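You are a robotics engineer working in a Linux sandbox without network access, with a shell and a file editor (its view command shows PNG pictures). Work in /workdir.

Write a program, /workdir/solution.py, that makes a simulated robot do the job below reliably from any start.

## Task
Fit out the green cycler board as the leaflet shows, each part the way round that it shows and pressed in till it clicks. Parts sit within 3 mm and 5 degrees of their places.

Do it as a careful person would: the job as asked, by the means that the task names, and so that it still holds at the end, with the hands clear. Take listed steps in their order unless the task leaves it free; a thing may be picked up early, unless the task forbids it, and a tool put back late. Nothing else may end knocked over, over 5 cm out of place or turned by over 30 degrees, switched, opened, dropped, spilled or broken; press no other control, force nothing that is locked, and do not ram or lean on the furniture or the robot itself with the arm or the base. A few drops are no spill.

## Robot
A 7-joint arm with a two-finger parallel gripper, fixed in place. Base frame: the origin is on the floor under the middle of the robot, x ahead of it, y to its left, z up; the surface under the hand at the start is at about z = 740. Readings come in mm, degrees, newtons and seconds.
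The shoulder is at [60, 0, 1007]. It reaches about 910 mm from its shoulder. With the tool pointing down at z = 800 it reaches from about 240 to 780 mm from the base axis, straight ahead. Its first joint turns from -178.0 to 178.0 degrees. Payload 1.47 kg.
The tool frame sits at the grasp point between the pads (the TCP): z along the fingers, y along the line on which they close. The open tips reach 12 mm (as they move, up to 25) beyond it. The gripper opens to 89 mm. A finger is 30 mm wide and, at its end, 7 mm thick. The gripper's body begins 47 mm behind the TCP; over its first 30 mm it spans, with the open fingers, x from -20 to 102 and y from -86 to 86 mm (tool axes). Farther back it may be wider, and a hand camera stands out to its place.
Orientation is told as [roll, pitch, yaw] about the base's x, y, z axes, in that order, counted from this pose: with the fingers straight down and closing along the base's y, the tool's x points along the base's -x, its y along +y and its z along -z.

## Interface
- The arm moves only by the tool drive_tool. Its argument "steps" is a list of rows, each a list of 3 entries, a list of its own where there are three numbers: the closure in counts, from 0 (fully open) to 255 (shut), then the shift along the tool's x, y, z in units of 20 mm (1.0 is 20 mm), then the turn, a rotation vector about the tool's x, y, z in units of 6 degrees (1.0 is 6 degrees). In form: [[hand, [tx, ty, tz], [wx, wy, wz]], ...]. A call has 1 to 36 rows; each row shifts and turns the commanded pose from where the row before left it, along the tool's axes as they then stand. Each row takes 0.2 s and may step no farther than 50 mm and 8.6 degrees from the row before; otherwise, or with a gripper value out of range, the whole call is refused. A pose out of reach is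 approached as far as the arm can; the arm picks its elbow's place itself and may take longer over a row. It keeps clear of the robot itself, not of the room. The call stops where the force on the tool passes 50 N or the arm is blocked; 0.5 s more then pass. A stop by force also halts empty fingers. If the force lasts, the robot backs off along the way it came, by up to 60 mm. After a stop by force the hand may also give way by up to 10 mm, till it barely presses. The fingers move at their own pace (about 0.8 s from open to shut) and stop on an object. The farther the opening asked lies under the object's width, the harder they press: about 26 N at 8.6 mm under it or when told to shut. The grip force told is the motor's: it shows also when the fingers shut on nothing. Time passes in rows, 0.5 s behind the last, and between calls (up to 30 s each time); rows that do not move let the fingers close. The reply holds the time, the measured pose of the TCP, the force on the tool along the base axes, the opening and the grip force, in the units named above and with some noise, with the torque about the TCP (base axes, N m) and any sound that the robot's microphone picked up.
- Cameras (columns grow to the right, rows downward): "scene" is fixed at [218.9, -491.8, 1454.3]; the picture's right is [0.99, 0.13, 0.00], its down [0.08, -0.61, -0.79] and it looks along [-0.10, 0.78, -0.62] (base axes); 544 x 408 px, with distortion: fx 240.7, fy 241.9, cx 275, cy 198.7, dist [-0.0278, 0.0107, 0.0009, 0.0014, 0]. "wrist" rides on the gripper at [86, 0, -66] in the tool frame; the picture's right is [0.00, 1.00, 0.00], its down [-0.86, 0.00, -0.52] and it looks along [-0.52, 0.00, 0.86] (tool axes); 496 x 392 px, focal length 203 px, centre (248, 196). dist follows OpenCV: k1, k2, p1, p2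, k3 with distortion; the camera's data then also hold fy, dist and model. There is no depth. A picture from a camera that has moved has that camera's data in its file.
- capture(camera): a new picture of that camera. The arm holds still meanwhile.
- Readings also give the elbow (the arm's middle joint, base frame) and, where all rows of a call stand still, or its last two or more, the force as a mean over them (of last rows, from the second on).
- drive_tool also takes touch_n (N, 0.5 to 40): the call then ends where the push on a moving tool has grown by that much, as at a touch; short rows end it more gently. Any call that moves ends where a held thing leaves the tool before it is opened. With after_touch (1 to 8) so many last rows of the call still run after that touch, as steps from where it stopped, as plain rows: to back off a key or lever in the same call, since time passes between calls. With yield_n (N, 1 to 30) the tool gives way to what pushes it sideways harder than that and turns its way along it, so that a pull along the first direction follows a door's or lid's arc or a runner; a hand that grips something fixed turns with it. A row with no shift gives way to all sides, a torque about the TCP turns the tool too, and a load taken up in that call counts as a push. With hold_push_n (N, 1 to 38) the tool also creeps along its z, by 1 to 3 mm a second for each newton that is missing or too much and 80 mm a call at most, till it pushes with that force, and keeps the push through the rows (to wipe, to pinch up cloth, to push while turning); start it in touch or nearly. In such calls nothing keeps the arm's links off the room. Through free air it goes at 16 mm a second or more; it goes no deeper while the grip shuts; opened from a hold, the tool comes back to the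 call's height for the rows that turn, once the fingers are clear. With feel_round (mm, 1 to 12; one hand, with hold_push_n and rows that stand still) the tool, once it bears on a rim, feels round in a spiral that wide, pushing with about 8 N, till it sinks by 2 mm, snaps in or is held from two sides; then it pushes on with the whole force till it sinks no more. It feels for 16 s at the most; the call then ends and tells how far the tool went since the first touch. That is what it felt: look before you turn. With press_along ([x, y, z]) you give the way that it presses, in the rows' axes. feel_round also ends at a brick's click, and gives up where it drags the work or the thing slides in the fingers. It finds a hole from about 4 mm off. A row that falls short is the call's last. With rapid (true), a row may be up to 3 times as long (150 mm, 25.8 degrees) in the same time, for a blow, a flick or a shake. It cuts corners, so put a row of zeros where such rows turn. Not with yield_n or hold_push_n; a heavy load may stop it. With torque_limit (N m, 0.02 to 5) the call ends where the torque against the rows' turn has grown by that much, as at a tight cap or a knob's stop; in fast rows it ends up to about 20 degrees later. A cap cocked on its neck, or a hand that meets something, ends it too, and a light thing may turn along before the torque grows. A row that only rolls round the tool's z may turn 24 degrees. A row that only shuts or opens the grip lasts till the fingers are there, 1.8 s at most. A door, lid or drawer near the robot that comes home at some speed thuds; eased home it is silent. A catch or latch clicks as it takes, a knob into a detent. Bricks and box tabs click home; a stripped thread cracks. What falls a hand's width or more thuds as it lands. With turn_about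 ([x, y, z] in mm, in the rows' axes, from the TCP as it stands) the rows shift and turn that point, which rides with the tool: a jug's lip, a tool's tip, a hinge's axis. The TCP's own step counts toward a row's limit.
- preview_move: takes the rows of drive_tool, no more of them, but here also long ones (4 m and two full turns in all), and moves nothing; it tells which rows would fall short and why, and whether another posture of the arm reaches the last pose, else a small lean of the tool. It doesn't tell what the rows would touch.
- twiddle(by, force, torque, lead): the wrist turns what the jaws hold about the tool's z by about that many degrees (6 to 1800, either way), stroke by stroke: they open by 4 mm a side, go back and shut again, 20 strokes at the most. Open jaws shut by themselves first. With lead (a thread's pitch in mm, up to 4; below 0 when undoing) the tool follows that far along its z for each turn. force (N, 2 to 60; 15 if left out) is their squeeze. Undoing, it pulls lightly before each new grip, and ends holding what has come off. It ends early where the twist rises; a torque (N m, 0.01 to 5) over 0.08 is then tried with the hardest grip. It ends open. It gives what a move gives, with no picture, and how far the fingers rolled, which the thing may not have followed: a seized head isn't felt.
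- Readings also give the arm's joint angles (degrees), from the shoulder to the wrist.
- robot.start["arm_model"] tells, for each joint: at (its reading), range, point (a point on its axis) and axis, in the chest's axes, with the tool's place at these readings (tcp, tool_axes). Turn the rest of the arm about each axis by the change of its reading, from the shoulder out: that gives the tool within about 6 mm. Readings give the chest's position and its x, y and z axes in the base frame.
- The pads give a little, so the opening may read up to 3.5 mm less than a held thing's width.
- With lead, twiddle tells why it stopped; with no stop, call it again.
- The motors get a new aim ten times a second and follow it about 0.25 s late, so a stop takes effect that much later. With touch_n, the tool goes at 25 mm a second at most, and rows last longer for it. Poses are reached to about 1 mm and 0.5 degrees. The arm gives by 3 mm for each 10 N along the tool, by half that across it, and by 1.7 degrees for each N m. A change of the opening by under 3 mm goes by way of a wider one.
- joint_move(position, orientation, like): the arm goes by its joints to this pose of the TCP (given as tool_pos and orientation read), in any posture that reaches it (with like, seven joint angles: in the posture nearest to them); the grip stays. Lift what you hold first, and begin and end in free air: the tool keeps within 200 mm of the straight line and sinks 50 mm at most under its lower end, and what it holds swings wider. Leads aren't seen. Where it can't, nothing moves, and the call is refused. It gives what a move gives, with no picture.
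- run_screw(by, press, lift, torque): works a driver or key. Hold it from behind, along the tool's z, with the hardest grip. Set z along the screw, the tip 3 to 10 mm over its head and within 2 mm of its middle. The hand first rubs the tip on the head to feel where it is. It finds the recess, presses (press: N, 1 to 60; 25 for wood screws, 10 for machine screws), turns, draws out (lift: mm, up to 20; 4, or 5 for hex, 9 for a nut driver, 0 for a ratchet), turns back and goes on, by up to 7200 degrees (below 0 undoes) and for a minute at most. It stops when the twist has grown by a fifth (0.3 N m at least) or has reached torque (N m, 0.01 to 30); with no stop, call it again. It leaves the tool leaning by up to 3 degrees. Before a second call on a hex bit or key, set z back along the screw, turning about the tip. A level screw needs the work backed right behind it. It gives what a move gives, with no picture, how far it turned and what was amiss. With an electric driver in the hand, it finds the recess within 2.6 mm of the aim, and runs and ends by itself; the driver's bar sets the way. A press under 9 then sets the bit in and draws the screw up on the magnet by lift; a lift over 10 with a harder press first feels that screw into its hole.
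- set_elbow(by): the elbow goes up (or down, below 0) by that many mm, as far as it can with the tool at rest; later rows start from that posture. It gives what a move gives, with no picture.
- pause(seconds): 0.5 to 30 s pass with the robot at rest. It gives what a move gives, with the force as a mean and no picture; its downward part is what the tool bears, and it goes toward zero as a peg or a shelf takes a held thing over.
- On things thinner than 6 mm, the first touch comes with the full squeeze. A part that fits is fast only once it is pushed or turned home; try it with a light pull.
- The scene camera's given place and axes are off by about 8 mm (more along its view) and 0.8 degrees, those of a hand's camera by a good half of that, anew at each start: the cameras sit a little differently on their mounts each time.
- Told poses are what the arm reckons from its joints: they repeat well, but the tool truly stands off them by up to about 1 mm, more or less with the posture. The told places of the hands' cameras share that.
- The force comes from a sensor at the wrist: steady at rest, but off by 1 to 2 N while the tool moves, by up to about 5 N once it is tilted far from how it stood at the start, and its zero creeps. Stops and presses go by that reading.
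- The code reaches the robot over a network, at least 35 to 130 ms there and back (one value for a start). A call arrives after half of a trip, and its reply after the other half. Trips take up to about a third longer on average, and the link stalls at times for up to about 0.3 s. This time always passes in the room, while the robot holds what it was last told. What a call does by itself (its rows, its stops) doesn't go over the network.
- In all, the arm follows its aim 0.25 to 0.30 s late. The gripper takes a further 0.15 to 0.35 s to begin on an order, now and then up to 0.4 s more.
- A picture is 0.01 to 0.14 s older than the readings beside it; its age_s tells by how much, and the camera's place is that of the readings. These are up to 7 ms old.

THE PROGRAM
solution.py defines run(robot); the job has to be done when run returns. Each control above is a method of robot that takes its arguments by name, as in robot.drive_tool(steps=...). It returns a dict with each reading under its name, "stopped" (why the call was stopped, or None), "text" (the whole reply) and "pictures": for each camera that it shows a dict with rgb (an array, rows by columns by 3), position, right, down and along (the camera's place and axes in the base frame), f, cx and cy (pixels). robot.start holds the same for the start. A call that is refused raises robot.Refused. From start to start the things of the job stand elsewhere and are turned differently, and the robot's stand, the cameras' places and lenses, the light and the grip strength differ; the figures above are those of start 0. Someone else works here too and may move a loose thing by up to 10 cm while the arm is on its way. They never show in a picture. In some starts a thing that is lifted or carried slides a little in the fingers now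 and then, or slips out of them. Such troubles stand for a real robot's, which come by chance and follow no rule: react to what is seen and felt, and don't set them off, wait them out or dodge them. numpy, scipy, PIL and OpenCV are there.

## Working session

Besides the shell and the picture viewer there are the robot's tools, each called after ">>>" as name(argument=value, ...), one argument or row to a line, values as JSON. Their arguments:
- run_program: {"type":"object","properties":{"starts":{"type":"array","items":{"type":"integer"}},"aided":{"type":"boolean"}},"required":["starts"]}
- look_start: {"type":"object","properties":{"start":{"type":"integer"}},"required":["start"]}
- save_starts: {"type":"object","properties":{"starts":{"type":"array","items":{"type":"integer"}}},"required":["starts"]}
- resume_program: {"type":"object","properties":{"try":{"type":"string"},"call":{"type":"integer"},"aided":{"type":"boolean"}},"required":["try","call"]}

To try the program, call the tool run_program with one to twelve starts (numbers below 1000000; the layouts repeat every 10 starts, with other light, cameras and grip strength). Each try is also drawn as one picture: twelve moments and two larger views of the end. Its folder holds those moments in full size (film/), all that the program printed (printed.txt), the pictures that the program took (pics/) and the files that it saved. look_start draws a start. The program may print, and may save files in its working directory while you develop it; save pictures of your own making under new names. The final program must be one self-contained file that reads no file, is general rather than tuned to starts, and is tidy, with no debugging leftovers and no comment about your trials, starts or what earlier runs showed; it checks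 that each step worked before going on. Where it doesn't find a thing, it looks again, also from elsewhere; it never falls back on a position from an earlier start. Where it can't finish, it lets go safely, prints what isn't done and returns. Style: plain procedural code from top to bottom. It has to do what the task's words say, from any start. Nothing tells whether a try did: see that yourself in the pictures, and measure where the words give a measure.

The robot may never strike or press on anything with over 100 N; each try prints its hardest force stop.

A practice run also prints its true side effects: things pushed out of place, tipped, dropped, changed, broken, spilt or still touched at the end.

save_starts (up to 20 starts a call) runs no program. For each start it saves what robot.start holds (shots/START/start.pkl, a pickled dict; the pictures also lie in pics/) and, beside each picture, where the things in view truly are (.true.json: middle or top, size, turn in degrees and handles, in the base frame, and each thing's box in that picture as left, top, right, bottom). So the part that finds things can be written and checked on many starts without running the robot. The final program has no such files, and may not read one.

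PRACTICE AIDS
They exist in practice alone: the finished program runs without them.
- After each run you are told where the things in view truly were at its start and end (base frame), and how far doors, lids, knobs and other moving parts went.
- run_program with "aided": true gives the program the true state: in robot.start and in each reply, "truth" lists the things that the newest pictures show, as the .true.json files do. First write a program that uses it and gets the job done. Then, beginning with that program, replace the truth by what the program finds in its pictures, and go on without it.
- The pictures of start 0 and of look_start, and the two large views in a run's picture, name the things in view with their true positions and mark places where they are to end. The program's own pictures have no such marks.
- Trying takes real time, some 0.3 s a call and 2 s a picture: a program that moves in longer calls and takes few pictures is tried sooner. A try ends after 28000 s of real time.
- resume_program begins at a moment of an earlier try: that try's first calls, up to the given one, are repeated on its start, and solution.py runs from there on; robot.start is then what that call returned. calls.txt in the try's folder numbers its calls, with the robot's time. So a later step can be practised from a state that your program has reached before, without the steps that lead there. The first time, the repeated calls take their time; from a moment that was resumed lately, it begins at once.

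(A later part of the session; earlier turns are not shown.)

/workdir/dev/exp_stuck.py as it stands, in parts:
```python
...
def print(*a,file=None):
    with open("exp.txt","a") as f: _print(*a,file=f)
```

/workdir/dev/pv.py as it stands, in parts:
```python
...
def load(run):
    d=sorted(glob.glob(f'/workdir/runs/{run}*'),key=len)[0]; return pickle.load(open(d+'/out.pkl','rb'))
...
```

```bash
cd /workdir; cat src/e_arm.py; cat src/j_grips.py
```

```text
# ---------------------------------------------------------------- the arm

FINGERS_DOWN = np.diag([-1.0, 1.0, -1.0])
CAMERA_IN_TOOL = (86.4, 0, -66.2)
COUNTS, OPENINGS = (255, 220, 190, 160, 130, 100, 50, 0), (0, 11.9, 22.7, 32.8, 43.9, 54, 72, 88.9)


def read_arm(start):
    arm, chest = start["arm_model"], pose(np.array(start["chest axes"]).T, start["chest position"])
    axes = unit(np.array(arm["axis"]) @ chest[:3, :3].T)
    tool = chest @ pose(Rotation.from_matrix(np.array(arm["tool_axes"]).T).as_matrix(), arm["tcp"])
    return SimpleNamespace(at=np.radians(arm["at"]), range=np.radians(arm["range"]), points=apply(chest, arm["point"]), axes=axes,
                           cross=np.cross(np.eye(3), axes[:, None]), tool=tool)


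def forward(joints):
    """For each row of joint angles: the tool's pose, and a point and the direction of each joint's axis."""
    arm = S.arm
    T, points, axes = np.tile(np.eye(4), (len(joints), 1, 1)), [], []
    for k, change in enumerate((joints - arm.at).T[:, :, None, None]):
        points.append(T[:, :3, :3] @ arm.points[k] + T[:, :3, 3])
        axes.append(T[:, :3, :3] @ arm.axes[k])
        T[:, :3, :3] = T[:, :3, :3] @ (np.eye(3) + np.sin(change) * arm.cross[k] + (1 - np.cos(change)) * (arm.cross[k] @ arm.cross[k]))
        T[:, :3, 3] = points[-1] - T[:, :3, :3] @ arm.points[k]
    return T @ arm.tool, np.stack(points, 1), np.stack(axes, 1)


def bearing_of(tools):
    return np.arctan2(tools[:, 1, 3] - S.arm.points[0, 1], tools[:, 0, 3] - S.arm.points[0, 0])


def solve_joints(tools, joints, rounds=40):
    """Joint angles near the given ones that reach the tool poses with the elbow up, and whether they do."""
    bearing = bearing_of(tools)
    low, high = (S.arm.range + (0.12, -0.12)).T
    for n in range(rounds):
        reached, points, axes = forward(joints)
        turned = Rotation.from_matrix(tools[:, :3, :3] @ reached[:, :3, :3].transpose(0, 2, 1)).as_rotvec()
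        error = np.hstack([(tools - reached)[:, :3, 3] / 300, turned])
        J = np.concatenate([np.cross(axes, reached[:, None, :3, 3] - points) / 300, axes], 2)
        wish = np.zeros_like(joints)
        if n < rounds - 8:
            wish[:, 0], wish[:, 2] = 0.2 * (bearing - joints[:, 0]), -0.2 * joints[:, 2]
        for _ in range(2):
            rest = error[..., None] - J.transpose(0, 2, 1) @ wish[..., None]
            step = wish + (J @ np.linalg.solve(J.transpose(0, 2, 1) @ J + 1e-3 * np.eye(6), rest))[..., 0]
            J[((joints <= low) & (step < 0)) | ((joints >= high) & (step > 0))] = 0
        step *= 0.5 / np.maximum(np.abs(step).max(1, keepdims=True), 0.5)
        joints = np.clip(joints + step, low, high)
    return joints, np.linalg.norm(error, axis=1) < 2e-3


def strain(joints, tools):
    """How far postures are from plain ones, with the elbow over the line to the tool and the joints clear of their stops."""
    near_stops = (0.45 - np.abs(joints[..., None] - S.arm.range)).clip(0).sum((1, 2)) + (-0.5 - joints[:, 5]).clip(0) + 4 * (joints[:, 3] - 2.8).clip(0)
    return (joints[:, 0] - bearing_of(tools)) ** 2 + 0.3 * joints[:, 2] ** 2 + 0.1 * joints[:, 4] ** 2 + 2 * near_stops


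def postures(tools):
    """A plain posture for each tool pose, and whether there is one."""
    seeds = np.array([[[bearing, 0, 0, 1.6, 0, 1.4, roll] for roll in (-1.8, 1.8)] for bearing in bearing_of(tools)])
    joints, good = solve_joints(np.repeat(tools, 2, 0), seeds.reshape(-1, 7))
    best = np.where(good, strain(joints, np.repeat(tools, 2, 0)), np.inf).reshape(-1, 2).argmin(1) + 2 * np.arange(len(tools))
    return joints[best], good[best]


def take_reading(reply):
    S.tool = pose(Rotation.from_euler("xyz", reply["orientation"], degrees=True).as_matrix() @ FINGERS_DOWN, reply["tool_pos"] + S.bias)
    S.joints, S.opening, S.force = np.radians(reply["joint angles"]), reply["opening"], np.array(reply["ft_force"])
    heard, stopped = str(reply.get("heard")), str(reply["stopped"])
    S.latched += heard.count("snap") + heard.count("click") - heard.count("pop")
    S.jolts += "passed its limit" in stopped or "blocked" in stopped
    if reply["stopped"] or reply.get("heard"): note("   >", str(reply["stopped"]).split(";")[0].replace("the force on the tool", "F")[:70], reply.get("heard"), S.force.round(1), S.opening)  #DEV
    return reply


def rows_through(goals, stride):
    rows, here = [], S.tool
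    for goal in goals:
        whole = offset(here, goal)
        n = int(max(1, np.ceil(np.linalg.norm(whole[:3]) / stride), np.ceil(np.degrees(np.linalg.norm(whole[3:])) / 8)))
        between = nudged(here, np.arange(n + 1)[:, None] / n * whole)
        rows += [[S.closure, (step[:3] / 20).tolist(), (np.degrees(step[3:]) / 6).tolist()] for step in offset(between[:-1], between[1:])] + still(1)
        here = goal
    return rows


def still(count):
    return [[S.closure, [0, 0, 0], [0, 0, 0]]] * count


def drive(rows, **options):
    for first in range(0, len(rows), 36):
        reply = take_reading(S.robot.drive_tool(steps=rows[first:first + 36], **options))
        if reply["stopped"]:
            break
    return reply


def move(*goals, stride=30, **options):
    """Takes the tool through these poses on straight lines."""
    return drive(rows_through(goals, stride), **options)


def settle(goal, within=0.3):
    """Takes out what is left between the tool and a pose that it has all but reached."""
    for _ in range(4):
        left = offset(S.tool, goal)
        if np.linalg.norm(left[:3]) < within and np.degrees(np.linalg.norm(left[3:])) < within:
            break
        move(goal)


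def aim_opening(width):
    S.closure = int(round(np.interp(width, OPENINGS, COUNTS)))


def set_opening(width):
    aim_opening(width)
    drive(still(1))
    drive(still(2))


def swing(goal, joints):
    angles = Rotation.from_matrix(goal[:3, :3] @ FINGERS_DOWN).as_euler("xyz", degrees=True)
    return take_reading(S.robot.joint_move(position=(goal[:3, 3] - S.bias).tolist(), orientation=angles.tolist(), like=np.degrees(joints).tolist()))


def photograph():
    drive(still(1))
    return view_of(S.robot.capture(camera="wrist")["pictures"]["wrist"])


def view_of(picture):
    """A picture of the hand camera, made ready for measuring. The tool's readings are brought into line with the camera's place."""
    S.pictures += 1
    drift = (picture["position"] - apply(S.tool, CAMERA_IN_TOOL)).clip(-2, 2) / min(S.pictures, 10)
    S.bias, S.tool = S.bias + drift, shift(drift) @ S.tool
    view = SimpleNamespace(rgb=picture["rgb"], f=picture["f"], centre=np.array([picture["cx"], picture["cy"]]) - 0.5, lens=None,
                           told=camera_pose(picture), tool=S.tool, opening=S.opening)
    view.cam = view.told @ S.mount
    view.depth = hand_depths(view)
    keep(view)  #DEV
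    return view


# ---------------------------------------------------------------- choosing grips

GAPS = ((5.0, 0.0), (2.5, 0.8))
SETTING_DOWN = 3.0
FACES = np.array([turn("x", 0), turn("x", -90), turn("x", 90), turn("y", 90), turn("y", -90), turn("x", 180)])


def grips_of(shape):
    """The ways to hold a part: the tool's pose in the part's frame, the width that it closes on, a number that is shared by grips
    with the same direction, and how poor the hold is for carrying and for pressing."""
    body, rows = shape.body, []
    pins = [b for b in shape.solids[1:] if b.half[0] > 3.5 and b.mid[1] == 0]
    for k in (0,) + (() if shape.round else (1,)) + ((2,) if pins or shape.round else ()):
        side, up = np.delete(np.eye(3), k, 0)
        width, middle = 2 * body.half[k] + shape.pins * (k == 2), body.mid - UP * shape.pins / 2 * (k == 2)
        barrel = shape.round and k == 0
        along, high = np.meshgrid(spread(3 if barrel else body.half @ side, 1), spread(body.half @ up, 1))
        face = along.reshape(-1, 1) * side + high.reshape(-1, 1) * up
        face = face[np.hypot(face[:, 0], face[:, 1]) < body.half[0]] if shape.round else face
        for angle, hand in itertools.product(range(0, 360, 10), (1, -1)):
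            z, y = np.sin(np.radians(angle)) * side - np.cos(np.radians(angle)) * up, hand * np.eye(3)[k]
            R = np.stack([np.cross(y, z), y, z], 1)
            reach = body.half[0] if shape.round and k == 2 else np.abs(z) @ body.half
            for tip, aside in itertools.product(np.arange(3.5 - reach, min(reach + 8, 33 - reach), 1.25), range(-24, 25, 4)):
                under = face[(face @ z < tip - 0.5) & (np.abs(face @ R[:, 0] - aside) < 14.5)]
                firm = np.sqrt(len(under) * (2 if barrel else 1))
                if firm > 4.5 and (k < 2 or not pins or any(b.mid @ z < tip - 1.5 and abs(b.mid @ R[:, 0] - aside) < 13 for b in pins)):
                    lever = abs(under.mean(0) @ side) * (3 if barrel else 1)
                    carry = (9 / firm) ** 2 + np.linalg.norm(under.mean(0)) / 40 + abs(aside) / 60 + width / 150 + 1.5 * (k == 2)
                    press = carry + (12 / firm) ** 2 + (lever / (0.3 * firm)) ** 2 if k < 2 else np.inf
                    rows.append((pose(R, middle + R @ (aside, 0, tip - fingertip(width))), width, 1000 * k + 2 * angle + hand + 1, carry, press))
    return SimpleNamespace(**dict(zip(("tools", "widths", "ways", "carry", "press"), map(np.array, zip(*rows)))))


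def tilt_of(tools):
    return np.degrees(np.arccos((-tools[..., 2, 2]).clip(-1, 1)))


def way_out(tools):
    """The direction in which the fingers leave a part: as near to straight up as they can slide along its faces."""
    return unit(UP - tools[..., :3, 1] * tools[..., 2:3, 1])


def raised(tools, by):
    tools = tools.copy()
    tools[..., :3, 3] += by * way_out(tools)
    return tools


def awkwardness(tools, widths):
    """The least that these poses of the hand cost on open ground: more the more they lean, infinite where they would meet that ground."""
    costs = (tilt_of(tools) / 55) ** 2 + (np.degrees(np.arcsin(np.abs(tools[:, 2, 1]).clip(0, 1))) / 35) ** 2
    for width in np.unique(widths):
        for points, margin in ((finger_points(width, 99), 0.8), (body_points(width + 10), 5)):
            outer = points[ConvexHull(points).vertices]
            costs[(widths == width) & ((tools[:, 2, :3] @ outer.T).min(1) + tools[:, 2, 3] < S.board[2, 3] + margin)] = np.inf
    return np.where(tilt_of(tools) < 66, costs, np.inf)


def within_reach(tools, ways, costs):
    """The costs, raised by the arm's strain, and infinite for each direction of grip that it cannot take up with something to spare."""
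    ways = ways * 100 + (np.linalg.norm(tools[:, :2, 3], axis=1).clip(740, 1100) - 740) // 6
    usable = np.flatnonzero(np.isfinite(costs))
    kinds, first = np.unique(ways[usable], return_index=True)
    if len(kinds) == 0:
        return costs
    far = raised(tools[usable[first]], 30)
    far[:, :2, 3] += 6 * unit(far[:, :2, 3])
    joints, good = postures(far)
    strains = np.where(good & (arm_depths(joints) < -30), strain(joints, far), np.inf)
    return costs + strains[np.searchsorted(kinds, ways).clip(0, len(kinds) - 1)]


def squeeze_in(room, tools, widths, spans):
    """What it costs to bring the fingers to these poses among the things in the room, and how wide they open there.
    They must clear a span, and close to a width."""
    costs, openings = np.full(len(tools), np.inf), np.zeros(len(tools))
    for width, span in np.unique(np.column_stack([widths, np.maximum(widths, np.ceil(spans - 0.3))]), axis=0):
        some = np.flatnonzero((widths == width) & (np.maximum(widths, np.ceil(spans - 0.3)) == span))
        some = some[depths_in(room.fingers, tools[some], finger_points(span + 3, 16))[:, 0] < 0]
        shut = crowding(room, tools[some], width)
        some, shut = some[np.isfinite(shut)], shut[np.isfinite(shut)]
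        for gap, price in GAPS if len(some) and span < 80 else ():
            cost = np.maximum(shut, crowding(room, tools[some], span + 2 * gap)) + price
            askew = np.isfinite(cost) & (np.abs(tools[some, 2, 1]) > 0.08)
            for back in (8, 18, 35) if askew.any() else ():
                cost[askew] = np.maximum(cost[askew], crowding(room, raised(tools[some[askew]], back), span + 2 * gap, 5))
            better = cost < costs[some]
            costs[some[better]], openings[some[better]] = cost[better], span + 2 * gap
    for failed in S.failures:
        costs += 2.5 * ((angle_between(tools, failed) < 17) & (np.linalg.norm((tools - failed)[:, :3, 3], axis=1) < 25))
    return costs, openings


def cheapest(room, least, widths, *ends):
    """Gives the cost, the number and the openings of the grips that fit in at each end (tool poses and spans), cheapest first."""
    order, pool = np.argsort(least)[:np.isfinite(least).sum()], []
    for first in range(0, len(order), 150):
        some = order[first:first + 150]
        while pool and pool[0][0] <= least[some[0]] + 0.15:
            yield heapq.heappop(pool)
        costs, openings = least[some], np.zeros((len(some), len(ends)))
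        for n, (tools, spans) in enumerate(ends):
            alive = np.isfinite(costs)
            cost, openings[alive, n] = squeeze_in(room, tools[some[alive]], widths[some[alive]], spans[some[alive]])
            costs[alive] += cost
        for cost, number, opening in zip(costs, some, openings):
            if np.isfinite(cost):
                heapq.heappush(pool, (cost, number, tuple(opening)))
    yield from sorted(pool)


def options(grips, poses, prices):
    """The grips that are possible on open ground for a part at any of these poses, with the least that each costs."""
    parts = []
    for n, T in enumerate(poses):
        some = np.flatnonzero(np.isfinite(prices) & (grips.tools[:, :3, 2] @ T[2, :3] < -0.4))
        tools = T @ grips.tools[some]
        least = awkwardness(tools, grips.widths[some]) + prices[some]
        parts.append([column[np.isfinite(least)] for column in (tools, some, grips.ways[some] + 10000 * n, least, np.full(len(some), n))])
    tools, numbers, ways, least, which = map(np.concatenate, zip(*parts))
    return SimpleNamespace(tools=tools, numbers=numbers, least=within_reach(tools, ways, least), which=which, widths=grips.widths[numbers])


def pick_options(part, grips, skews):
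    """The grips on a part where it lies. A part that is taken askew is held by two edges, or turns in between the fingers."""
    shape, middle, T = part.shape, shift(middle_of(part)), part.pose
    poses, prices = [middle @ turn("z", skew) @ inv(middle) @ T for skew in skews], [(skew / 13) ** 2 + 0.7 * (skew != 0) for skew in skews]
    if shape.round and abs(T[2, 2]) > 0.9:
        poses, prices = [T @ turn("z", a) for a in range(0, 180, 15)], np.zeros(12)
    elif shape.round:
        poses = [U @ turn("z", np.degrees(np.arctan2(-T[2, 0], T[2, 1]))) for U in poses]
    found = options(grips, poses, 0 * grips.carry)
    found.least += np.array(prices)[found.which]
    across = np.einsum("nj,nkj->nk", found.tools[:, :3, 1], apply(T, shape.corners if not shape.round else shape.rim)[None] - found.tools[:, None, :3, 3])
    found.spans = 2 * np.abs(across).max(1)
    return found


def steady_faces(shape):
    return FACES[1:3] if shape.name.endswith("fuse") else FACES[[0, 1, 5]] if shape.round else FACES


def resting_on(shape, face, place, yaw=0.0):
    """The pose of a part that lies on one of its faces at a place."""
    T = turn("z", yaw) @ face @ shift(-shape.body.mid)
    return shift(place - UP * apply(T, shape.corners)[:, 2].min()) @ T


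def straight_in(room, picks, seats):
    """The best move that takes a part to its seat in one grip."""
    order = np.lexsort((seats.least, seats.numbers))
    first, last = (np.searchsorted(seats.numbers[order], picks.numbers, side) for side in ("left", "right"))
    one = np.concatenate([np.flatnonzero(first + k < last) for k in range(6)])
    two = order[np.concatenate([first[first + k < last] + k for k in range(6)])]
    for cost, n, openings in cheapest(room, picks.least[one] + seats.least[two], picks.widths[one], (picks.tools[one], picks.spans[one]), (seats.tools[two], picks.widths[one])):
        return SimpleNamespace(cost=cost, pick=picks.tools[one[n]], number=picks.numbers[one[n]], openings=openings, place=shift(0, 0, 2) @ seats.tools[two[n]], seated=True)
    return None


def by_way_of_rest(room, part, others, picks, seats, limit):
    """The best move that sets a part down, in the open, in such a way that it can be taken from there to its seat."""
    shape, grips = part.shape, S.grips[part.shape.name]
    faces = steady_faces(shape)
    lying = [awkwardness(resting_on(shape, face, S.board[:3, 3]) @ grips.tools, grips.widths) for face in faces]
    onward, empty = [], room_for([])
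    for flat in lying:
        cost, n, _ = next(cheapest(empty, seats.least + flat[seats.numbers], seats.widths, (seats.tools, seats.widths)), (np.inf, 0, ()))
        onward.append((cost, seats.numbers[n]))
    onward = [min([direct] + [(SETTING_DOWN + (flat + other + grips.carry).min() + further[0], (flat + other + grips.carry).argmin())
                              for other, further in zip(lying, onward)]) for flat, direct in zip(lying, onward)]
    totals = np.array([flat + cost for flat, (cost, _) in zip(lying, onward)])
    least = picks.least + (SETTING_DOWN + grips.carry + totals.min(0))[picks.numbers]
    for cost, n, openings in itertools.islice(cheapest(room, np.where(least < limit, least, np.inf), picks.widths, (picks.tools, picks.spans)), 0, 60, 12):
        face = totals[:, picks.numbers[n]].argmin()
        rest = choose_rest(room, part, others, faces[face], *((grips.tools[k], grips.widths[k]) for k in (picks.numbers[n], onward[face][1])))
        if rest is not None and cost < limit:
            return SimpleNamespace(cost=cost, pick=picks.tools[n], number=picks.numbers[n], openings=(openings[0], rest[1]), place=rest[0], seated=False)
    return None


def choose_rest(room, part, others, face, *grips):
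    """Where to set a part down in the first of two grips so that the second can follow: the tool's pose and its opening."""
    clear = np.linalg.norm(part.shape.body.half) + 12
    places = [place for place in S.rests if all(np.linalg.norm((place - middle_of(other))[:2]) > clear + np.linalg.norm(other.shape.body.half) for other in others)]
    if not places:
        return None
    poses = np.array([resting_on(part.shape, face, place, yaw + 15) for place in places for yaw in range(0, 360, 30)])
    (first, width), (second, next_width) = ((poses @ tool, np.full(len(poses), across)) for tool, across in grips)
    least = (np.linalg.norm(poses[:, :2, 3] - S.board[:2, 3], axis=1) + np.linalg.norm(poses[:, :2, 3] - middle_of(part)[:2], axis=1)) / 1500
    least = least + np.abs(np.linalg.norm(poses[:, :2, 3], axis=1) - 540) / 400 + squeeze_in(room, second, next_width, next_width)[0]
    for tools in (first, second):
        least = within_reach(tools, np.arange(len(poses)), least)
    for _, n, openings in cheapest(room, least, width, (first, width)):
        return first[n], openings[0]
    return None


def plan_move(part, seat, others, aside=False):
    """The best next move of a part: straight into its seat, or else (or to put it aside) to a rest."""
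    shape, room = part.shape, room_for(placed(others))
    if shape.name not in S.grips:
        S.grips[shape.name] = grips_of(shape)
    grips, best = S.grips[shape.name], None
    seats = options(grips, [shift(0, 0, -2) @ seat @ turn("z", a) for a in shape.fits], grips.press)
    seats.least += (tilt_of(seats.tools) / 45) ** 2
    for skews, enough in (((0,), 5.5), ((-24, -12, 12, 24), 0)):
        picks = pick_options(part, grips, skews)
        plan = None if aside or skews[0] else straight_in(room, picks, seats)
        best = plan if best is None or (plan is not None and plan.cost < best.cost) else best
        if best is None or best.cost > SETTING_DOWN + 1.5:
            best = by_way_of_rest(room, part, others, picks, seats, np.inf if best is None else best.cost) or best
        if best is not None and (best.cost < enough or (not best.seated and squeeze_in(room, best.pick[None], *[grips.widths[[best.number]]] * 2)[0][0] < 1)):
            break
    return best
```

```bash
cd /workdir; cat dev/exp_stuck.py; echo ------; cat dev/exp_conv.py; echo ------; cat dev/dbg_tail.py; echo
```

```text
def setup_exp(robot):
    global B, C, T0, rest, pic, go, truth
    vars(S).update(robot=robot, arm=read_arm(robot.start), bias=np.zeros(3), pictures=0, closure=0, latched=0, jolts=0, mount=np.eye(4), loose=[], fitted=[], held=None)
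    _take(robot.start)
    B=turn("z",-45)[:3,:3]; C=[None]; T0=np.eye(4)
    def rest(tag,t=0.6):
        r = take_reading(robot.pause(seconds=t)); print(tag, ((S.tool[:3,3]-T0[:3,3])@B).round(1), "F",(S.force@B).round(1), "M",np.array2string(np.array(r["ft_torque"])@B,precision=2), S.opening, r.get("heard") or "")
    def pic(n,names=("conv","knob")):
        r=robot.capture(camera="wrist"); cv2.imwrite(f"p{n}.png", r["pictures"]["wrist"]["rgb"][:,:,::-1])
        print("   truth",[(e["name"][:5],e["centre"],e.get("yaw"),e.get("tilt")) for e in r.get("truth") or [] if any(k in e["name"] for k in names)])
    def go(T,st=4,**o):
        k=S.tool; S.tool=C[0] if C[0] is not None else k; rows=rows_through([T],st); S.tool=k; r=drive(rows+still(1),**o); C[0]=T
        if r["stopped"]: print(r["stopped"]); C[0]=S.tool
        if "left the tool" in str(r["stopped"]): pic(99); raise SystemExit
def approach(T,opening):
    aim_opening(opening); H=shift(0,0,70)@T
    hi=shift(0,0,230)@T; hi[:2,3]*=0.8
    for G in (hi,H):
        q,ok=postures(G[None]); swing(G,q[0])
    move(shift(0,0,25)@T); settle(shift(0,0,25)@T); C[0]=shift(0,0,25)@T
def which():
    import os
    for n in range(99):
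        try: os.mkdir(f"/tmp/explock/{n}"); return n
        except FileExistsError: pass
_print=print
def print(*a,file=None):
    with open("exp.txt","a") as f: _print(*a,file=f)
------

_photo = photograph
def photograph():
    v = _photo(); t = KEPT[-1].get("truth") or []
    if len(KEPT) > 21:
        note("   truth", [(e["name"][:6], e["centre"], e.get("yaw"), e.get("tilt")) for e in t if "conv" in e["name"] or "module holder" in e["name"]])
    return v
def fit_out():
    global MAX_TIME
    MAX_TIME = 1000
    note("result", fit_part(CONVERTER, S.board @ shift(STEPS[12][1])))
------


# ---- dev only
import pickle, time
np.set_printoptions(precision=1, suppress=True, linewidth=200)
KEPT, FITS, T0, LOG = [], [], time.process_time(), []
def note(*a):
    line = "%4.0f #%d " % (getattr(S, "now", 0), len(KEPT) - 1) + " ".join(str(x) for x in a)
    if hasattr(S, "robot"):
        with open("log.txt", "a") as f: print(line, file=f)
    elif getattr(S, "verbose", 0): print(line)
def show6(A, B): return offset(A, B) * [1, 1, 1, 57.3, 57.3, 57.3]
def spot(T, ref=None):
    if ref is not None: return show6(ref, T)
    M = inv(S.board) @ T
    return "%s t%.0f y%.0f" % (M[:3, 3].round(), np.degrees(np.arccos(np.clip(M[2, 2], -1, 1))), np.degrees(np.arctan2(M[1, 0], M[0, 0])))
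def keep(view):
    view.n = len(KEPT)
    KEPT.append(dict(rgb=view.rgb, f=view.f, centre=view.centre, told=view.told, tool=view.tool, opening=view.opening,
                     loose=[(p.shape.name, p.pose) for p in S.loose], fitted=[(p.shape.name, p.pose) for p in S.fitted]))
def keep_fit(view, fit): FITS.append((view.n, fit.shape.name, fit.pose))
def keep_due(view, due):
    if view.n < len(KEPT): KEPT[view.n]["due"] = due
def finish():
    pickle.dump(dict(views=KEPT, fits=FITS, board=S.board, mount=S.mount, holders=[T for _, T in S.fixtures[5:]], clutter=S.clutter, rests=getattr(S, "rests", [])), open("out.pkl", "wb"))
    note("end; cpu %.0f" % (time.process_time() - T0), "fitted", len(S.fitted))
def photograph():
    drive(still(1)); r = S.robot.capture(camera="wrist"); v = view_of(r["pictures"]["wrist"]); KEPT[-1]["truth"] = r.get("truth"); return v
_take, _run = take_reading, run
class Abort(BaseException): pass
HITS = []
def take_reading(reply):
    S.now = reply.get("t", 0)
    _take(reply)
    if "passed its limit" in str(reply["stopped"]) or "blocked" in str(reply["stopped"]): HITS.append(1)
    S.calls = getattr(S, "calls", 0) + 1
    if S.calls > 2400 or len(HITS) >= MAX_HITS or S.now > MAX_TIME or len(KEPT) > MAX_PICS:
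        try: view_of(S.robot.capture(camera="wrist")["pictures"]["wrist"])
        except Exception: pass
        raise Abort("hits %d t %.0f pics %d" % (len(HITS), S.now, len(KEPT)))
    return reply
MAX_HITS, MAX_TIME, MAX_PICS = 5, 3400, 280
def run(robot):
    try: _run(robot)
    except Abort as e:
        note("ABORT", e); print("ABORT", e); finish()
    except Exception:
        import traceback; note(traceback.format_exc()); finish(); raise
```

```bash
cd /workdir
ls runs/037_start1 runs/032* | head -40; cat src/a_shapes.py | sed -n 1,166p
```

```text
runs/032_start1:
calls.txt
exp.txt
film
film.png
log.txt
pics
printed.txt
solution.py

runs/032_start11:
calls.txt
exp.txt
film
film.png
log.txt
pics
printed.txt
solution.py

runs/032_start21:
calls.txt
exp.txt
film
film.png
log.txt
pics
printed.txt
solution.py

runs/037_start1:
calls.txt
film
film.png
log.txt
out.pkl
pics
printed.txt
solution.py
"""Fits out the cycler board: finds the parts with the hand camera, stands them up where needed and presses them home.

Poses are 4 x 4 matrices in mm. The board's frame has x to the right, y to the back and z = 0 on the bench.
A part's frame has the same axes when the part is fitted, and its origin in the face that it sits on.
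"""
import functools
import heapq
import itertools
from types import SimpleNamespace

import cv2
import numpy as np
from scipy import ndimage
from scipy.optimize import least_squares
from scipy.spatial import ConvexHull
from scipy.spatial.transform import Rotation

UP = np.array([0.0, 0.0, 1.0])
PRINTS = {"dark print": -0.12, "light print": 0.15}
S = SimpleNamespace()


# ---------------------------------------------------------------- poses

def unit(v):
    v = np.asarray(v, float)
    return v / np.maximum(np.linalg.norm(v, axis=-1, keepdims=True), 1e-9)


def pose(R=None, p=(0, 0, 0)):
    T = np.eye(4)
    T[:3, :3] = np.eye(3) if R is None else R
    T[:3, 3] = p
    return T


def turn(axis, degrees):
    axis = np.eye(3)["xyz".index(axis)] if isinstance(axis, str) else unit(axis)
    return pose(Rotation.from_rotvec(axis * np.radians(degrees)).as_matrix())


def shift(x, y=0.0, z=0.0):
    return pose(p=x if np.ndim(x) else (x, y, z))


def inv(T):
    return np.linalg.inv(T)


def apply(T, points):
    return np.asarray(points, float) @ np.swapaxes(T[..., :3, :3], -1, -2) + (T[..., None, :3, 3] if T.ndim > 2 else T[:3, 3])


def angle_between(A, B):
    cosine = ((A[..., :3, :3] * B[..., :3, :3]).sum((-1, -2)) - 1) / 2
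    return np.degrees(np.arccos(np.clip(cosine, -1, 1)))


def nudged(T, step):
    """T moved by a shift and a rotation vector, both in its own axes."""
    step = np.asarray(step, float)
    D = np.zeros(step.shape[:-1] + (4, 4))
    D[..., :3, :3] = Rotation.from_rotvec(step[..., 3:]).as_matrix()
    D[..., :3, 3] = step[..., :3]
    D[..., 3, 3] = 1
    return T @ D


def offset(A, B):
    """The step for which nudged(A, step) is B."""
    D = inv(A) @ B
    return np.concatenate([D[..., :3, 3], Rotation.from_matrix(D[..., :3, :3]).as_rotvec()], -1)


# ---------------------------------------------------------------- shapes

def box(x, y, wide, deep, low, high, paint, kind="box"):
    """A block (or an upright cylinder, kind "round"); a flat one is a mark on the face that it lies in."""
    return SimpleNamespace(mid=np.array([x, y, (low + high) / 2]), half=np.array([wide, deep, high - low]) / 2, paint=paint, kind=kind)


def disc(x, y, across, low, high, paint):
    return box(x, y, across, across, low, high, paint, "round")


def spread(half, step):
    n = max(1, int(round(2 * half / step)))
    return ((np.arange(n) + 0.5) / n * 2 - 1) * half


def is_mark(piece):
    return piece.half.min() == 0


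def outward(mark, body):
    k = int(np.argmin(mark.half))
    return np.eye(3)[k] * np.sign(mark.mid[k] - body.mid[k])


def edge_samples(pieces, step):
    """Rows of point, direction, the normals of the two faces that meet there, whether it shows only as an outline, and piece."""
    rows = []
    for n, b in enumerate(pieces):
        face = outward(b, pieces[0]) if is_mark(b) else None
        if b.paint in PRINTS:
            continue
        if b.kind == "round":
            for a in spread(np.pi, min(step / b.half[0], 0.8)):
                out, along = np.array([np.cos(a), np.sin(a), 0]), np.array([-np.sin(a), np.cos(a), 0])
                for s in (1, -1) if face is None else (0,):
                    normals = (s * UP, out) if face is None else (face, face)
                    rows.append([*(b.mid + out * b.half + s * UP * b.half), *along, *normals[0], *normals[1], 0, n])
            for a in spread(np.pi, 0.2) if face is None else ():
                before, out, after = (np.array([np.cos(a + d), np.sin(a + d), 0]) for d in (-np.pi / 31, 0, np.pi / 31))
                rows += [[*(b.mid + out * b.half + z * UP), *UP, *before, *after, 1, n] for z in spread(b.half[2] - 1, step)]
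            continue
        for k in range(3):
            e, u, v = np.roll(np.eye(3), -k, 0)
            if b.half[k] < 1.2:
                continue
            for su in (1, -1) if u @ b.half else (0,):
                for sv in (1, -1) if v @ b.half else (0,):
                    normals = (su * u, sv * v) if face is None else (face, face)
                    corner = b.mid + (su * u + sv * v) * b.half
                    rows += [[*(corner + t * e), *e, *normals[0], *normals[1], 0, n] for t in spread(b.half[k] - 0.8, step)]
    return np.array(rows)


def skin_samples(pieces, step):
    """Rows of point, normal, area, face number and piece, over all outer faces."""
    rows = []
    for n, b in enumerate(pieces):
        if is_mark(b):
            continue
        for k in (2,) if b.kind == "round" else range(3):
            e, u, v = np.roll(np.eye(3), -k, 0)
            us, vs = spread(u @ b.half, step), spread(v @ b.half, step)
            area = 4 * (u @ b.half) * (v @ b.half) / len(us) / len(vs)
            rows += [[*(b.mid + s * e * b.half + i * u + j * v), *(s * e), area, n * 20 + 2 * k + (s > 0), n]
                     for s in (1, -1) for i in us for j in vs if b.kind == "box" or np.hypot(i, j) < b.half[0]]
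        for a in spread(np.pi, step / b.half[0]) if b.kind == "round" else ():
            out = np.array([np.cos(a), np.sin(a), 0])
            rows += [[*(b.mid + out * b.half + z * UP), *out, step ** 2, n * 20 + 6 + int((a + np.pi) * 2), n] for z in spread(b.half[2], step)]
    rows = np.array(rows)
    for n, b in enumerate(pieces):
        if is_mark(b):
            d = np.abs(rows[:, :3] - b.mid)
            on = (d <= b.half + 0.01).all(1) & ((b.kind == "box") | (np.hypot(d[:, 0], d[:, 1]) < b.half[0]))
            rows[on, 8] = n
    return rows


def blocks_of(pieces, inner=False):
    """Middles and half sizes of the solid pieces; a cylinder counts as the block round it, or the one inside it."""
    solid = [b for b in pieces if not is_mark(b)]
    return np.array([b.mid for b in solid]), np.array([b.half * ([0.7, 0.7, 1] if inner and b.kind == "round" else 1) for b in solid])


def corners_of(mids, halves):
    signs = np.array([(x, y, z) for x in (-1, 1) for y in (-1, 1) for z in (-1, 1)])
    return (np.reshape(mids, (-1, 1, 3)) + signs * np.reshape(halves, (-1, 1, 3))).reshape(-1, 3)


def model(pieces, step=2.5, **facts):
    return SimpleNamespace(pieces=pieces, solids=[b for b in pieces if not is_mark(b)], edges=edge_samples(pieces, step),
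                           inner=blocks_of(pieces, True), corners=corners_of(*blocks_of(pieces)), **facts)
```

```bash
cd /workdir; ls runs | tr '\n' ' '; echo; cat dev/pv.py; tail -n 60 runs/029_start1/solution.py
```

```text
002_start0 003_start10 004_start20 004_start21 004_start22 004_start23 004_start24 004_start25 004_start26 004_start27 004_start28 004_start29 005_start7 005_start9 006_start0 007_start7 008_start7 009_start7 010_start2 011_start9 012_start9 013_start9 014_start9 015_start30 015_start31 015_start32 015_start33 015_start34 015_start35 015_start36 015_start37 015_start38 015_start39 016_start45 017_start45 018_start45 019_start45 020_start45 021_start45 022_start41 022_start42 022_start43 022_start46 022_start48 023_start20 023_start22 023_start24 023_start26 023_start27 023_start28 024_start27 025_start27 026_start20 026_start21 026_start23 026_start24 026_start29 027_start21 028_start1 029_start1 029_start11 029_start21 029_start31 029_start41 030_start1 030_start5 031_start1 032_start1 032_start11 032_start21 033_start21 034_start21 035_start52 035_start55 035_start56 035_start57 035_start58 036_start60 036_start63 036_start64 036_start67 036_start69 037_start1 037_start11 037_start21 037_start31 
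# usage: pv.py RUNDIR ncols scale n1 n2 ... ; n or n:z (zoom on fitted part)
import sys,glob; sys.path.insert(0,'/workdir/dev')
from off import *
def load(run):
    d=sorted(glob.glob(f'/workdir/runs/{run}*'),key=len)[0]; return pickle.load(open(d+'/out.pkl','rb'))
def vw(o,n):
    c=o['views'][n]; v=SimpleNamespace(**c); v.lens=None; v.cam=v.told@o['mount']; v.depth=hand_depths(v); return v
def kind(n): return [k for k in KINDS if k.name==n][0]
if __name__=='__main__':
    o=load(sys.argv[1]); nc=int(sys.argv[2]); sc=float(sys.argv[3]); ims=[]
    W,H=int(496*sc),int(392*sc)
    for a in sys.argv[4:]:
        p=a.split(':'); n=int(p[0]); v=vw(o,n)
        if len(p)==1: im=cv2.resize(gam(v.rgb),(W,H),interpolation=cv2.INTER_AREA if sc<1 else cv2.INTER_CUBIC)
        else:
            fs=[f for f in o['fits'] if f[0]==n]
            if len(p)>3: P=apply(o['board'],[float(x) for x in p[2].split(',')]); half=float(p[3]); items=[]
            else:
                sh=kind(fs[-1][1]); P=apply(fs[-1][2],sh.body.mid); half=float(p[2]) if len(p)>2 else sh.body.half.max()+16; items=[(sh,fs[-1][2])]
            z=zoomv(v,P,half,H,items if p[1]=='z' else ()); im=np.zeros((H,W,3),'u1'); im[:,:H]=z
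        cv2.putText(im,a.split(':')[0],(3,14),0,.5,(255,255,0),1); ims.append(im)
    if all(':' in a for a in sys.argv[4:]): ims=[i[:,:H] for i in ims]
    save('a',grid(ims,nc))
    try: _run(robot)
    except Abort as e:
        note("ABORT", e); print("ABORT", e); finish()
    except Exception:
        import traceback; note(traceback.format_exc()); finish(); raise
def setup_exp(robot):
    global B, C, T0, rest, pic, go, truth
    vars(S).update(robot=robot, arm=read_arm(robot.start), bias=np.zeros(3), pictures=0, closure=0, latched=0, jolts=0, mount=np.eye(4), loose=[], fitted=[], held=None)
    _take(robot.start)
    B=turn("z",-45)[:3,:3]; C=[None]; T0=np.eye(4)
    def rest(tag,t=0.6):
        r = take_reading(robot.pause(seconds=t)); print(tag, ((S.tool[:3,3]-T0[:3,3])@B).round(1), "F",(S.force@B).round(1), "M",np.array2string(np.array(r["ft_torque"])@B,precision=2), S.opening, r.get("heard") or "")
    def pic(n,names=("conv","knob")):
        r=robot.capture(camera="wrist"); cv2.imwrite(f"p{n}.png", r["pictures"]["wrist"]["rgb"][:,:,::-1])
        print("   truth",[(e["name"][:5],e["centre"],e.get("yaw"),e.get("tilt")) for e in r.get("truth") or [] if any(k in e["name"] for k in names)])
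    def go(T,st=4,**o):
        k=S.tool; S.tool=C[0] if C[0] is not None else k; rows=rows_through([T],st); S.tool=k; r=drive(rows+still(1),**o); C[0]=T
        if r["stopped"]: print(r["stopped"]); C[0]=S.tool
        if "left the tool" in str(r["stopped"]): pic(99); raise SystemExit
def approach(T,opening):
    aim_opening(opening); H=shift(0,0,70)@T
    hi=shift(0,0,230)@T; hi[:2,3]*=0.8
    for G in (hi,H):
        q,ok=postures(G[None]); swing(G,q[0])
    move(shift(0,0,25)@T); settle(shift(0,0,25)@T); C[0]=shift(0,0,25)@T
def which():
    import os
    for n in range(99):
        try: os.mkdir(f"/tmp/explock/{n}"); return n
        except FileExistsError: pass
_print=print
def print(*a):
    with open("exp.txt","a") as f: _print(*a,file=f)
def run(robot):
    try: run2(robot)
    except SystemExit: pass
def run2(robot):
    global T0
    setup_exp(robot); n=which(); print("EXP",n)
    P=shift(781,95,757)@turn("z",-131); c=P[:3,3]
    if n in (3,4):
        cand=[P@shift(0,0,2.5)@turn("z",s)@pose(FINGERS_DOWN)@turn("y",a)@shift(0,0,-fingertip(58)) for a in (6,-6) for s in (90,-90)]; w=58
    else:
        cand=[P@shift(0,0,4)@turn("z",s)@pose(FINGERS_DOWN)@turn("y",a)@shift(0,0,-fingertip(36)) for a in (10,-10) for s in (0,)]; w=36
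    T0=max(cand,key=lambda T:T[:2,2]@T[:2,3]+0.1*T[:2,0]@T[:2,3]*-1)
    approach(T0,w+10); go(T0); rest("open"); set_opening(0); rest("shut"); pic(1)
    if n==0:
        for k in range(5): rest("wait",3); pic(2+k)
        set_opening(46)
        for k in range(3): rest("open",3); pic(7+k)
        return
    if n==5:
        for a in (8,16,-8,-16,0): go(shift(0,0,-3)@shift(c)@turn("z",a)@shift(-c)@T0); rest(("twist",a)); pic(2)
        T=T0
    else:
        d=P[:3,:3]@{1:(0,-17.9,0),2:(0,17.9,0),3:(28.9,0,0),4:(-18,0,0)}[n]
        print("pivot",d@B); ax=np.cross(UP,unit(d)); piv=shift(c+d)
        for a in (5,10,15,20,25):
            T=shift(0,0,-2)@piv@turn(ax,a)@inv(piv)@T0; go(T); rest(("lever",a)); pic(a)
    for h in (4,10,20): go(shift(0,0,h)@T); rest(("lift",h)); pic(30+h)
```

```bash
cd /workdir; cat > /tmp/v.py <<'E'
import sys; sys.path.insert(0,'/workdir/dev')
from pv import *
o=load('037_start11')
print(len(o['views']))
for n,c in enumerate(o['views']):
    if n>19: print(n, c['tool'][:3,3].round(), c['opening'], [(e['name'][:6],e['centre'],e.get('yaw'),e.get('tilt')) for e in (c.get('truth') or []) if 'conv' in e['name'] or 'module holder' in e['name']])
print(o['board'].round(2)); print([h.round(2) for h in o['holders']])
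E
OMP_NUM_THREADS=1 python /tmp/v.py; cat runs/032_start21/exp.txt | cut -c1-220 | head -50; ls shots | head -30
```

```text
63
20 [126. 428. 886.] 88.7 [('conver', [781.0, 95.0, 760.0], -131.0, 0)]
21 [779.  96. 803.] 68.0 [('conver', [781.0, 95.0, 760.0], -131.0, 0)]
22 [771.  98. 821.] 88.7 [('conver', [774.0, 96.0, 760.0], -131.0, 0)]
23 [765.  88. 819.] 88.7 [('conver', [774.0, 96.0, 760.0], -131.0, 0)]
24 [759. 103. 819.] 88.7 [('conver', [774.0, 96.0, 760.0], -131.0, 0)]
25 [769.  87. 820.] 88.7 [('conver', [774.0, 96.0, 760.0], -131.0, 0)]
26 [774.  96. 808.] 46.4 [('conver', [774.0, 96.0, 760.0], -131.0, 0)]
27 [765.  99. 821.] 88.7 [('conver', [776.0, 100.0, 760.0], -131.0, 0)]
28 [768.  92. 819.] 88.7 [('conver', [776.0, 100.0, 760.0], -131.0, 0)]
29 [762. 107. 819.] 88.7 [('conver', [776.0, 100.0, 760.0], -131.0, 0)]
30 [772.  91. 820.] 88.7 [('conver', [776.0, 100.0, 760.0], -131.0, 0)]
31 [775. 100. 808.] 46.0 [('conver', [776.0, 100.0, 760.0], -131.0, 0)]
32 [767. 104. 820.] 88.7 [('conver', [780.0, 107.0, 760.0], -131.0, 0)]
33 [772.  98. 819.] 88.7 [('conver', [780.0, 107.0, 760.0], -131.0, 0)]
34 [766. 114. 819.] 88.7 [('conver', [780.0, 107.0, 760.0], -131.0, 0)]
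35 [776. 109. 804.] 68.0 [('conver', [780.0, 107.0, 760.0], -131.0, 0)]
36 [769. 110. 820.] 88.3 [('conver', [781.0, 101.0, 761.0], -132.0, 1)]
37 [773.  94. 820.] 88.3 [('conver', [780.0, 102.0, 762.0], -132.0, 0)]
38 [767. 109. 819.] 88.3 [('conver', [780.0, 102.0, 762.0], -132.0, 0)]
39 [775.  92. 822.] 88.3 [('conver', [780.0, 102.0, 762.0], -132.0, 0)]
40 [781. 101. 807.] 67.6 [('conver', [780.0, 102.0, 762.0], -132.0, 0)]
41 [770. 106. 822.] 88.7 [('conver', [783.0, 98.0, 762.0], -133.0, 1)]
42 [775.  89. 821.] 88.7 [('conver', [780.0, 98.0, 762.0], -133.0, 1)]
43 [777.  95. 810.] 46.0 [('conver', [780.0, 99.0, 761.0], -133.0, 1)]
44 [771. 102. 820.] 88.7 [('conver', [782.0, 100.0, 762.0], -134.0, 1)]
45 [774.  92. 821.] 88.7 [('conver', [782.0, 100.0, 762.0], -134.0, 1)]
46 [768. 108. 820.] 88.7 [('conver', [782.0, 100.0, 762.0], -134.0, 1)]
47 [775.  92. 822.] 88.7 [('conver', [782.0, 100.0, 762.0], -134.0, 1)]
48 [778.  97. 811.] 46.0 [('conver', [782.0, 100.0, 762.0], -134.0, 1)]
49 [773. 103. 821.] 88.7 [('conver', [783.0, 101.0, 763.0], -135.0, 0)]
50 [774.  94. 822.] 88.7 [('conver', [783.0, 101.0, 763.0], -135.0, 0)]
51 [769. 109. 822.] 88.7 [('conver', [783.0, 101.0, 763.0], -135.0, 0)]
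52 [775.  94. 823.] 88.7 [('conver', [783.0, 101.0, 763.0], -135.0, 0)]
53 [782. 101. 811.] 45.2 [('conver', [783.0, 101.0, 763.0], -135.0, 0)]
54 [772. 106. 822.] 88.7 [('conver', [782.0, 106.0, 761.0], -133.0, 1)]
55 [773.  97. 821.] 88.7 [('conver', [782.0, 106.0, 761.0], -133.0, 1)]
56 [768. 113. 820.] 88.7 [('conver', [782.0, 106.0, 761.0], -133.0, 1)]
57 [781. 106. 809.] 46.0 [('conver', [782.0, 106.0, 761.0], -133.0, 1)]
58 [771. 109. 821.] 88.7 [('conver', [785.0, 110.0, 760.0], -133.0, 0)]
59 [777. 102. 820.] 88.7 [('conver', [785.0, 110.0, 760.0], -133.0, 0)]
60 [770. 117. 819.] 88.7 [('conver', [785.0, 110.0, 760.0], -133.0, 0)]
61 [771.  75. 833.] 88.7 [('conver', [785.0, 110.0, 760.0], -133.0, 0)]
62 [781. 112. 803.] 68.0 [('conver', [785.0, 110.0, 760.0], -133.0, 0)]
[[  0.71   0.7    0.   492.07]
 [ -0.7    0.71   0.   270.32]
 [  0.     0.     1.   739.97]
 [  0.     0.     0.     1.  ]]
[array([[  0.71,   0.71,   0.  , 280.75],
       [ -0.71,   0.71,   0.  , 450.52],
       [  0.  ,  -0.  ,   1.  , 739.97],
       [  0.  ,   0.  ,   0.  ,   1.  ]]), array([[  0.7 ,   0.71,   0.  , 674.06],
       [ -0.71,   0.7 ,   0.  ,  56.66],
       [ -0.  ,  -0.  ,   1.  , 739.97],
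       [  0.  ,   0.  ,   0.  ,   1.  ]])]
EXP 1
  22 #-1    > stopped in row 5: the held thing left the tool None [2.  2.3 2.9] 18.8
  23 #-1    > stopped in row 1: the held thing left the tool None [-4.3  0.4 11.4] 0.0
long tilt 12 roll 4 yaw -4 along 0 off 0 | shut n0.03 | lift n0.10 F3.8 o0.0 [773, 68, 760] y-140 t0 the held thing left th
  47 #-1    > stopped in row 1: the held thing left the tool None [-0.1 -0.3  0.4] 3.6
wide tilt 6 roll -6 yaw -4 along 22 off 0 | shut n0.03 | lift n0.16 F-0.4 o0.0 [778, 63, 760] y-145 t0 
  66 #-1    > stopped in row 1: the held thing left the tool None [-0.6 -0.7  0.1] 0.0
wide tilt 12 roll -6 yaw 0 along 12 off 0 | shut n0.14 | lift n0.04 F0.5 o0.0 [779, 68, 760] y-146 t0 
  88 #-1    > stopped in row 5: the held thing left the tool None [ 0.1 -0.5  1.7] 11.6
long tilt 6 roll 4 yaw 4 along 0 off 0 | shut n0.58 | lift n0.04 F3.8 o0.0 [776, 59, 760] y-143 t0 the held thing left th
  93 #-1    > stopped in row 1: F passed its limit at 50 N (the readings are from af None [ 0.2 -0.2  0.6] 59.6
moved [775, 59, 760] y-143 t0
0
1
10
11
12
13
14
15
16
17
18
19
2
3
4
5
6
7
8
9
```

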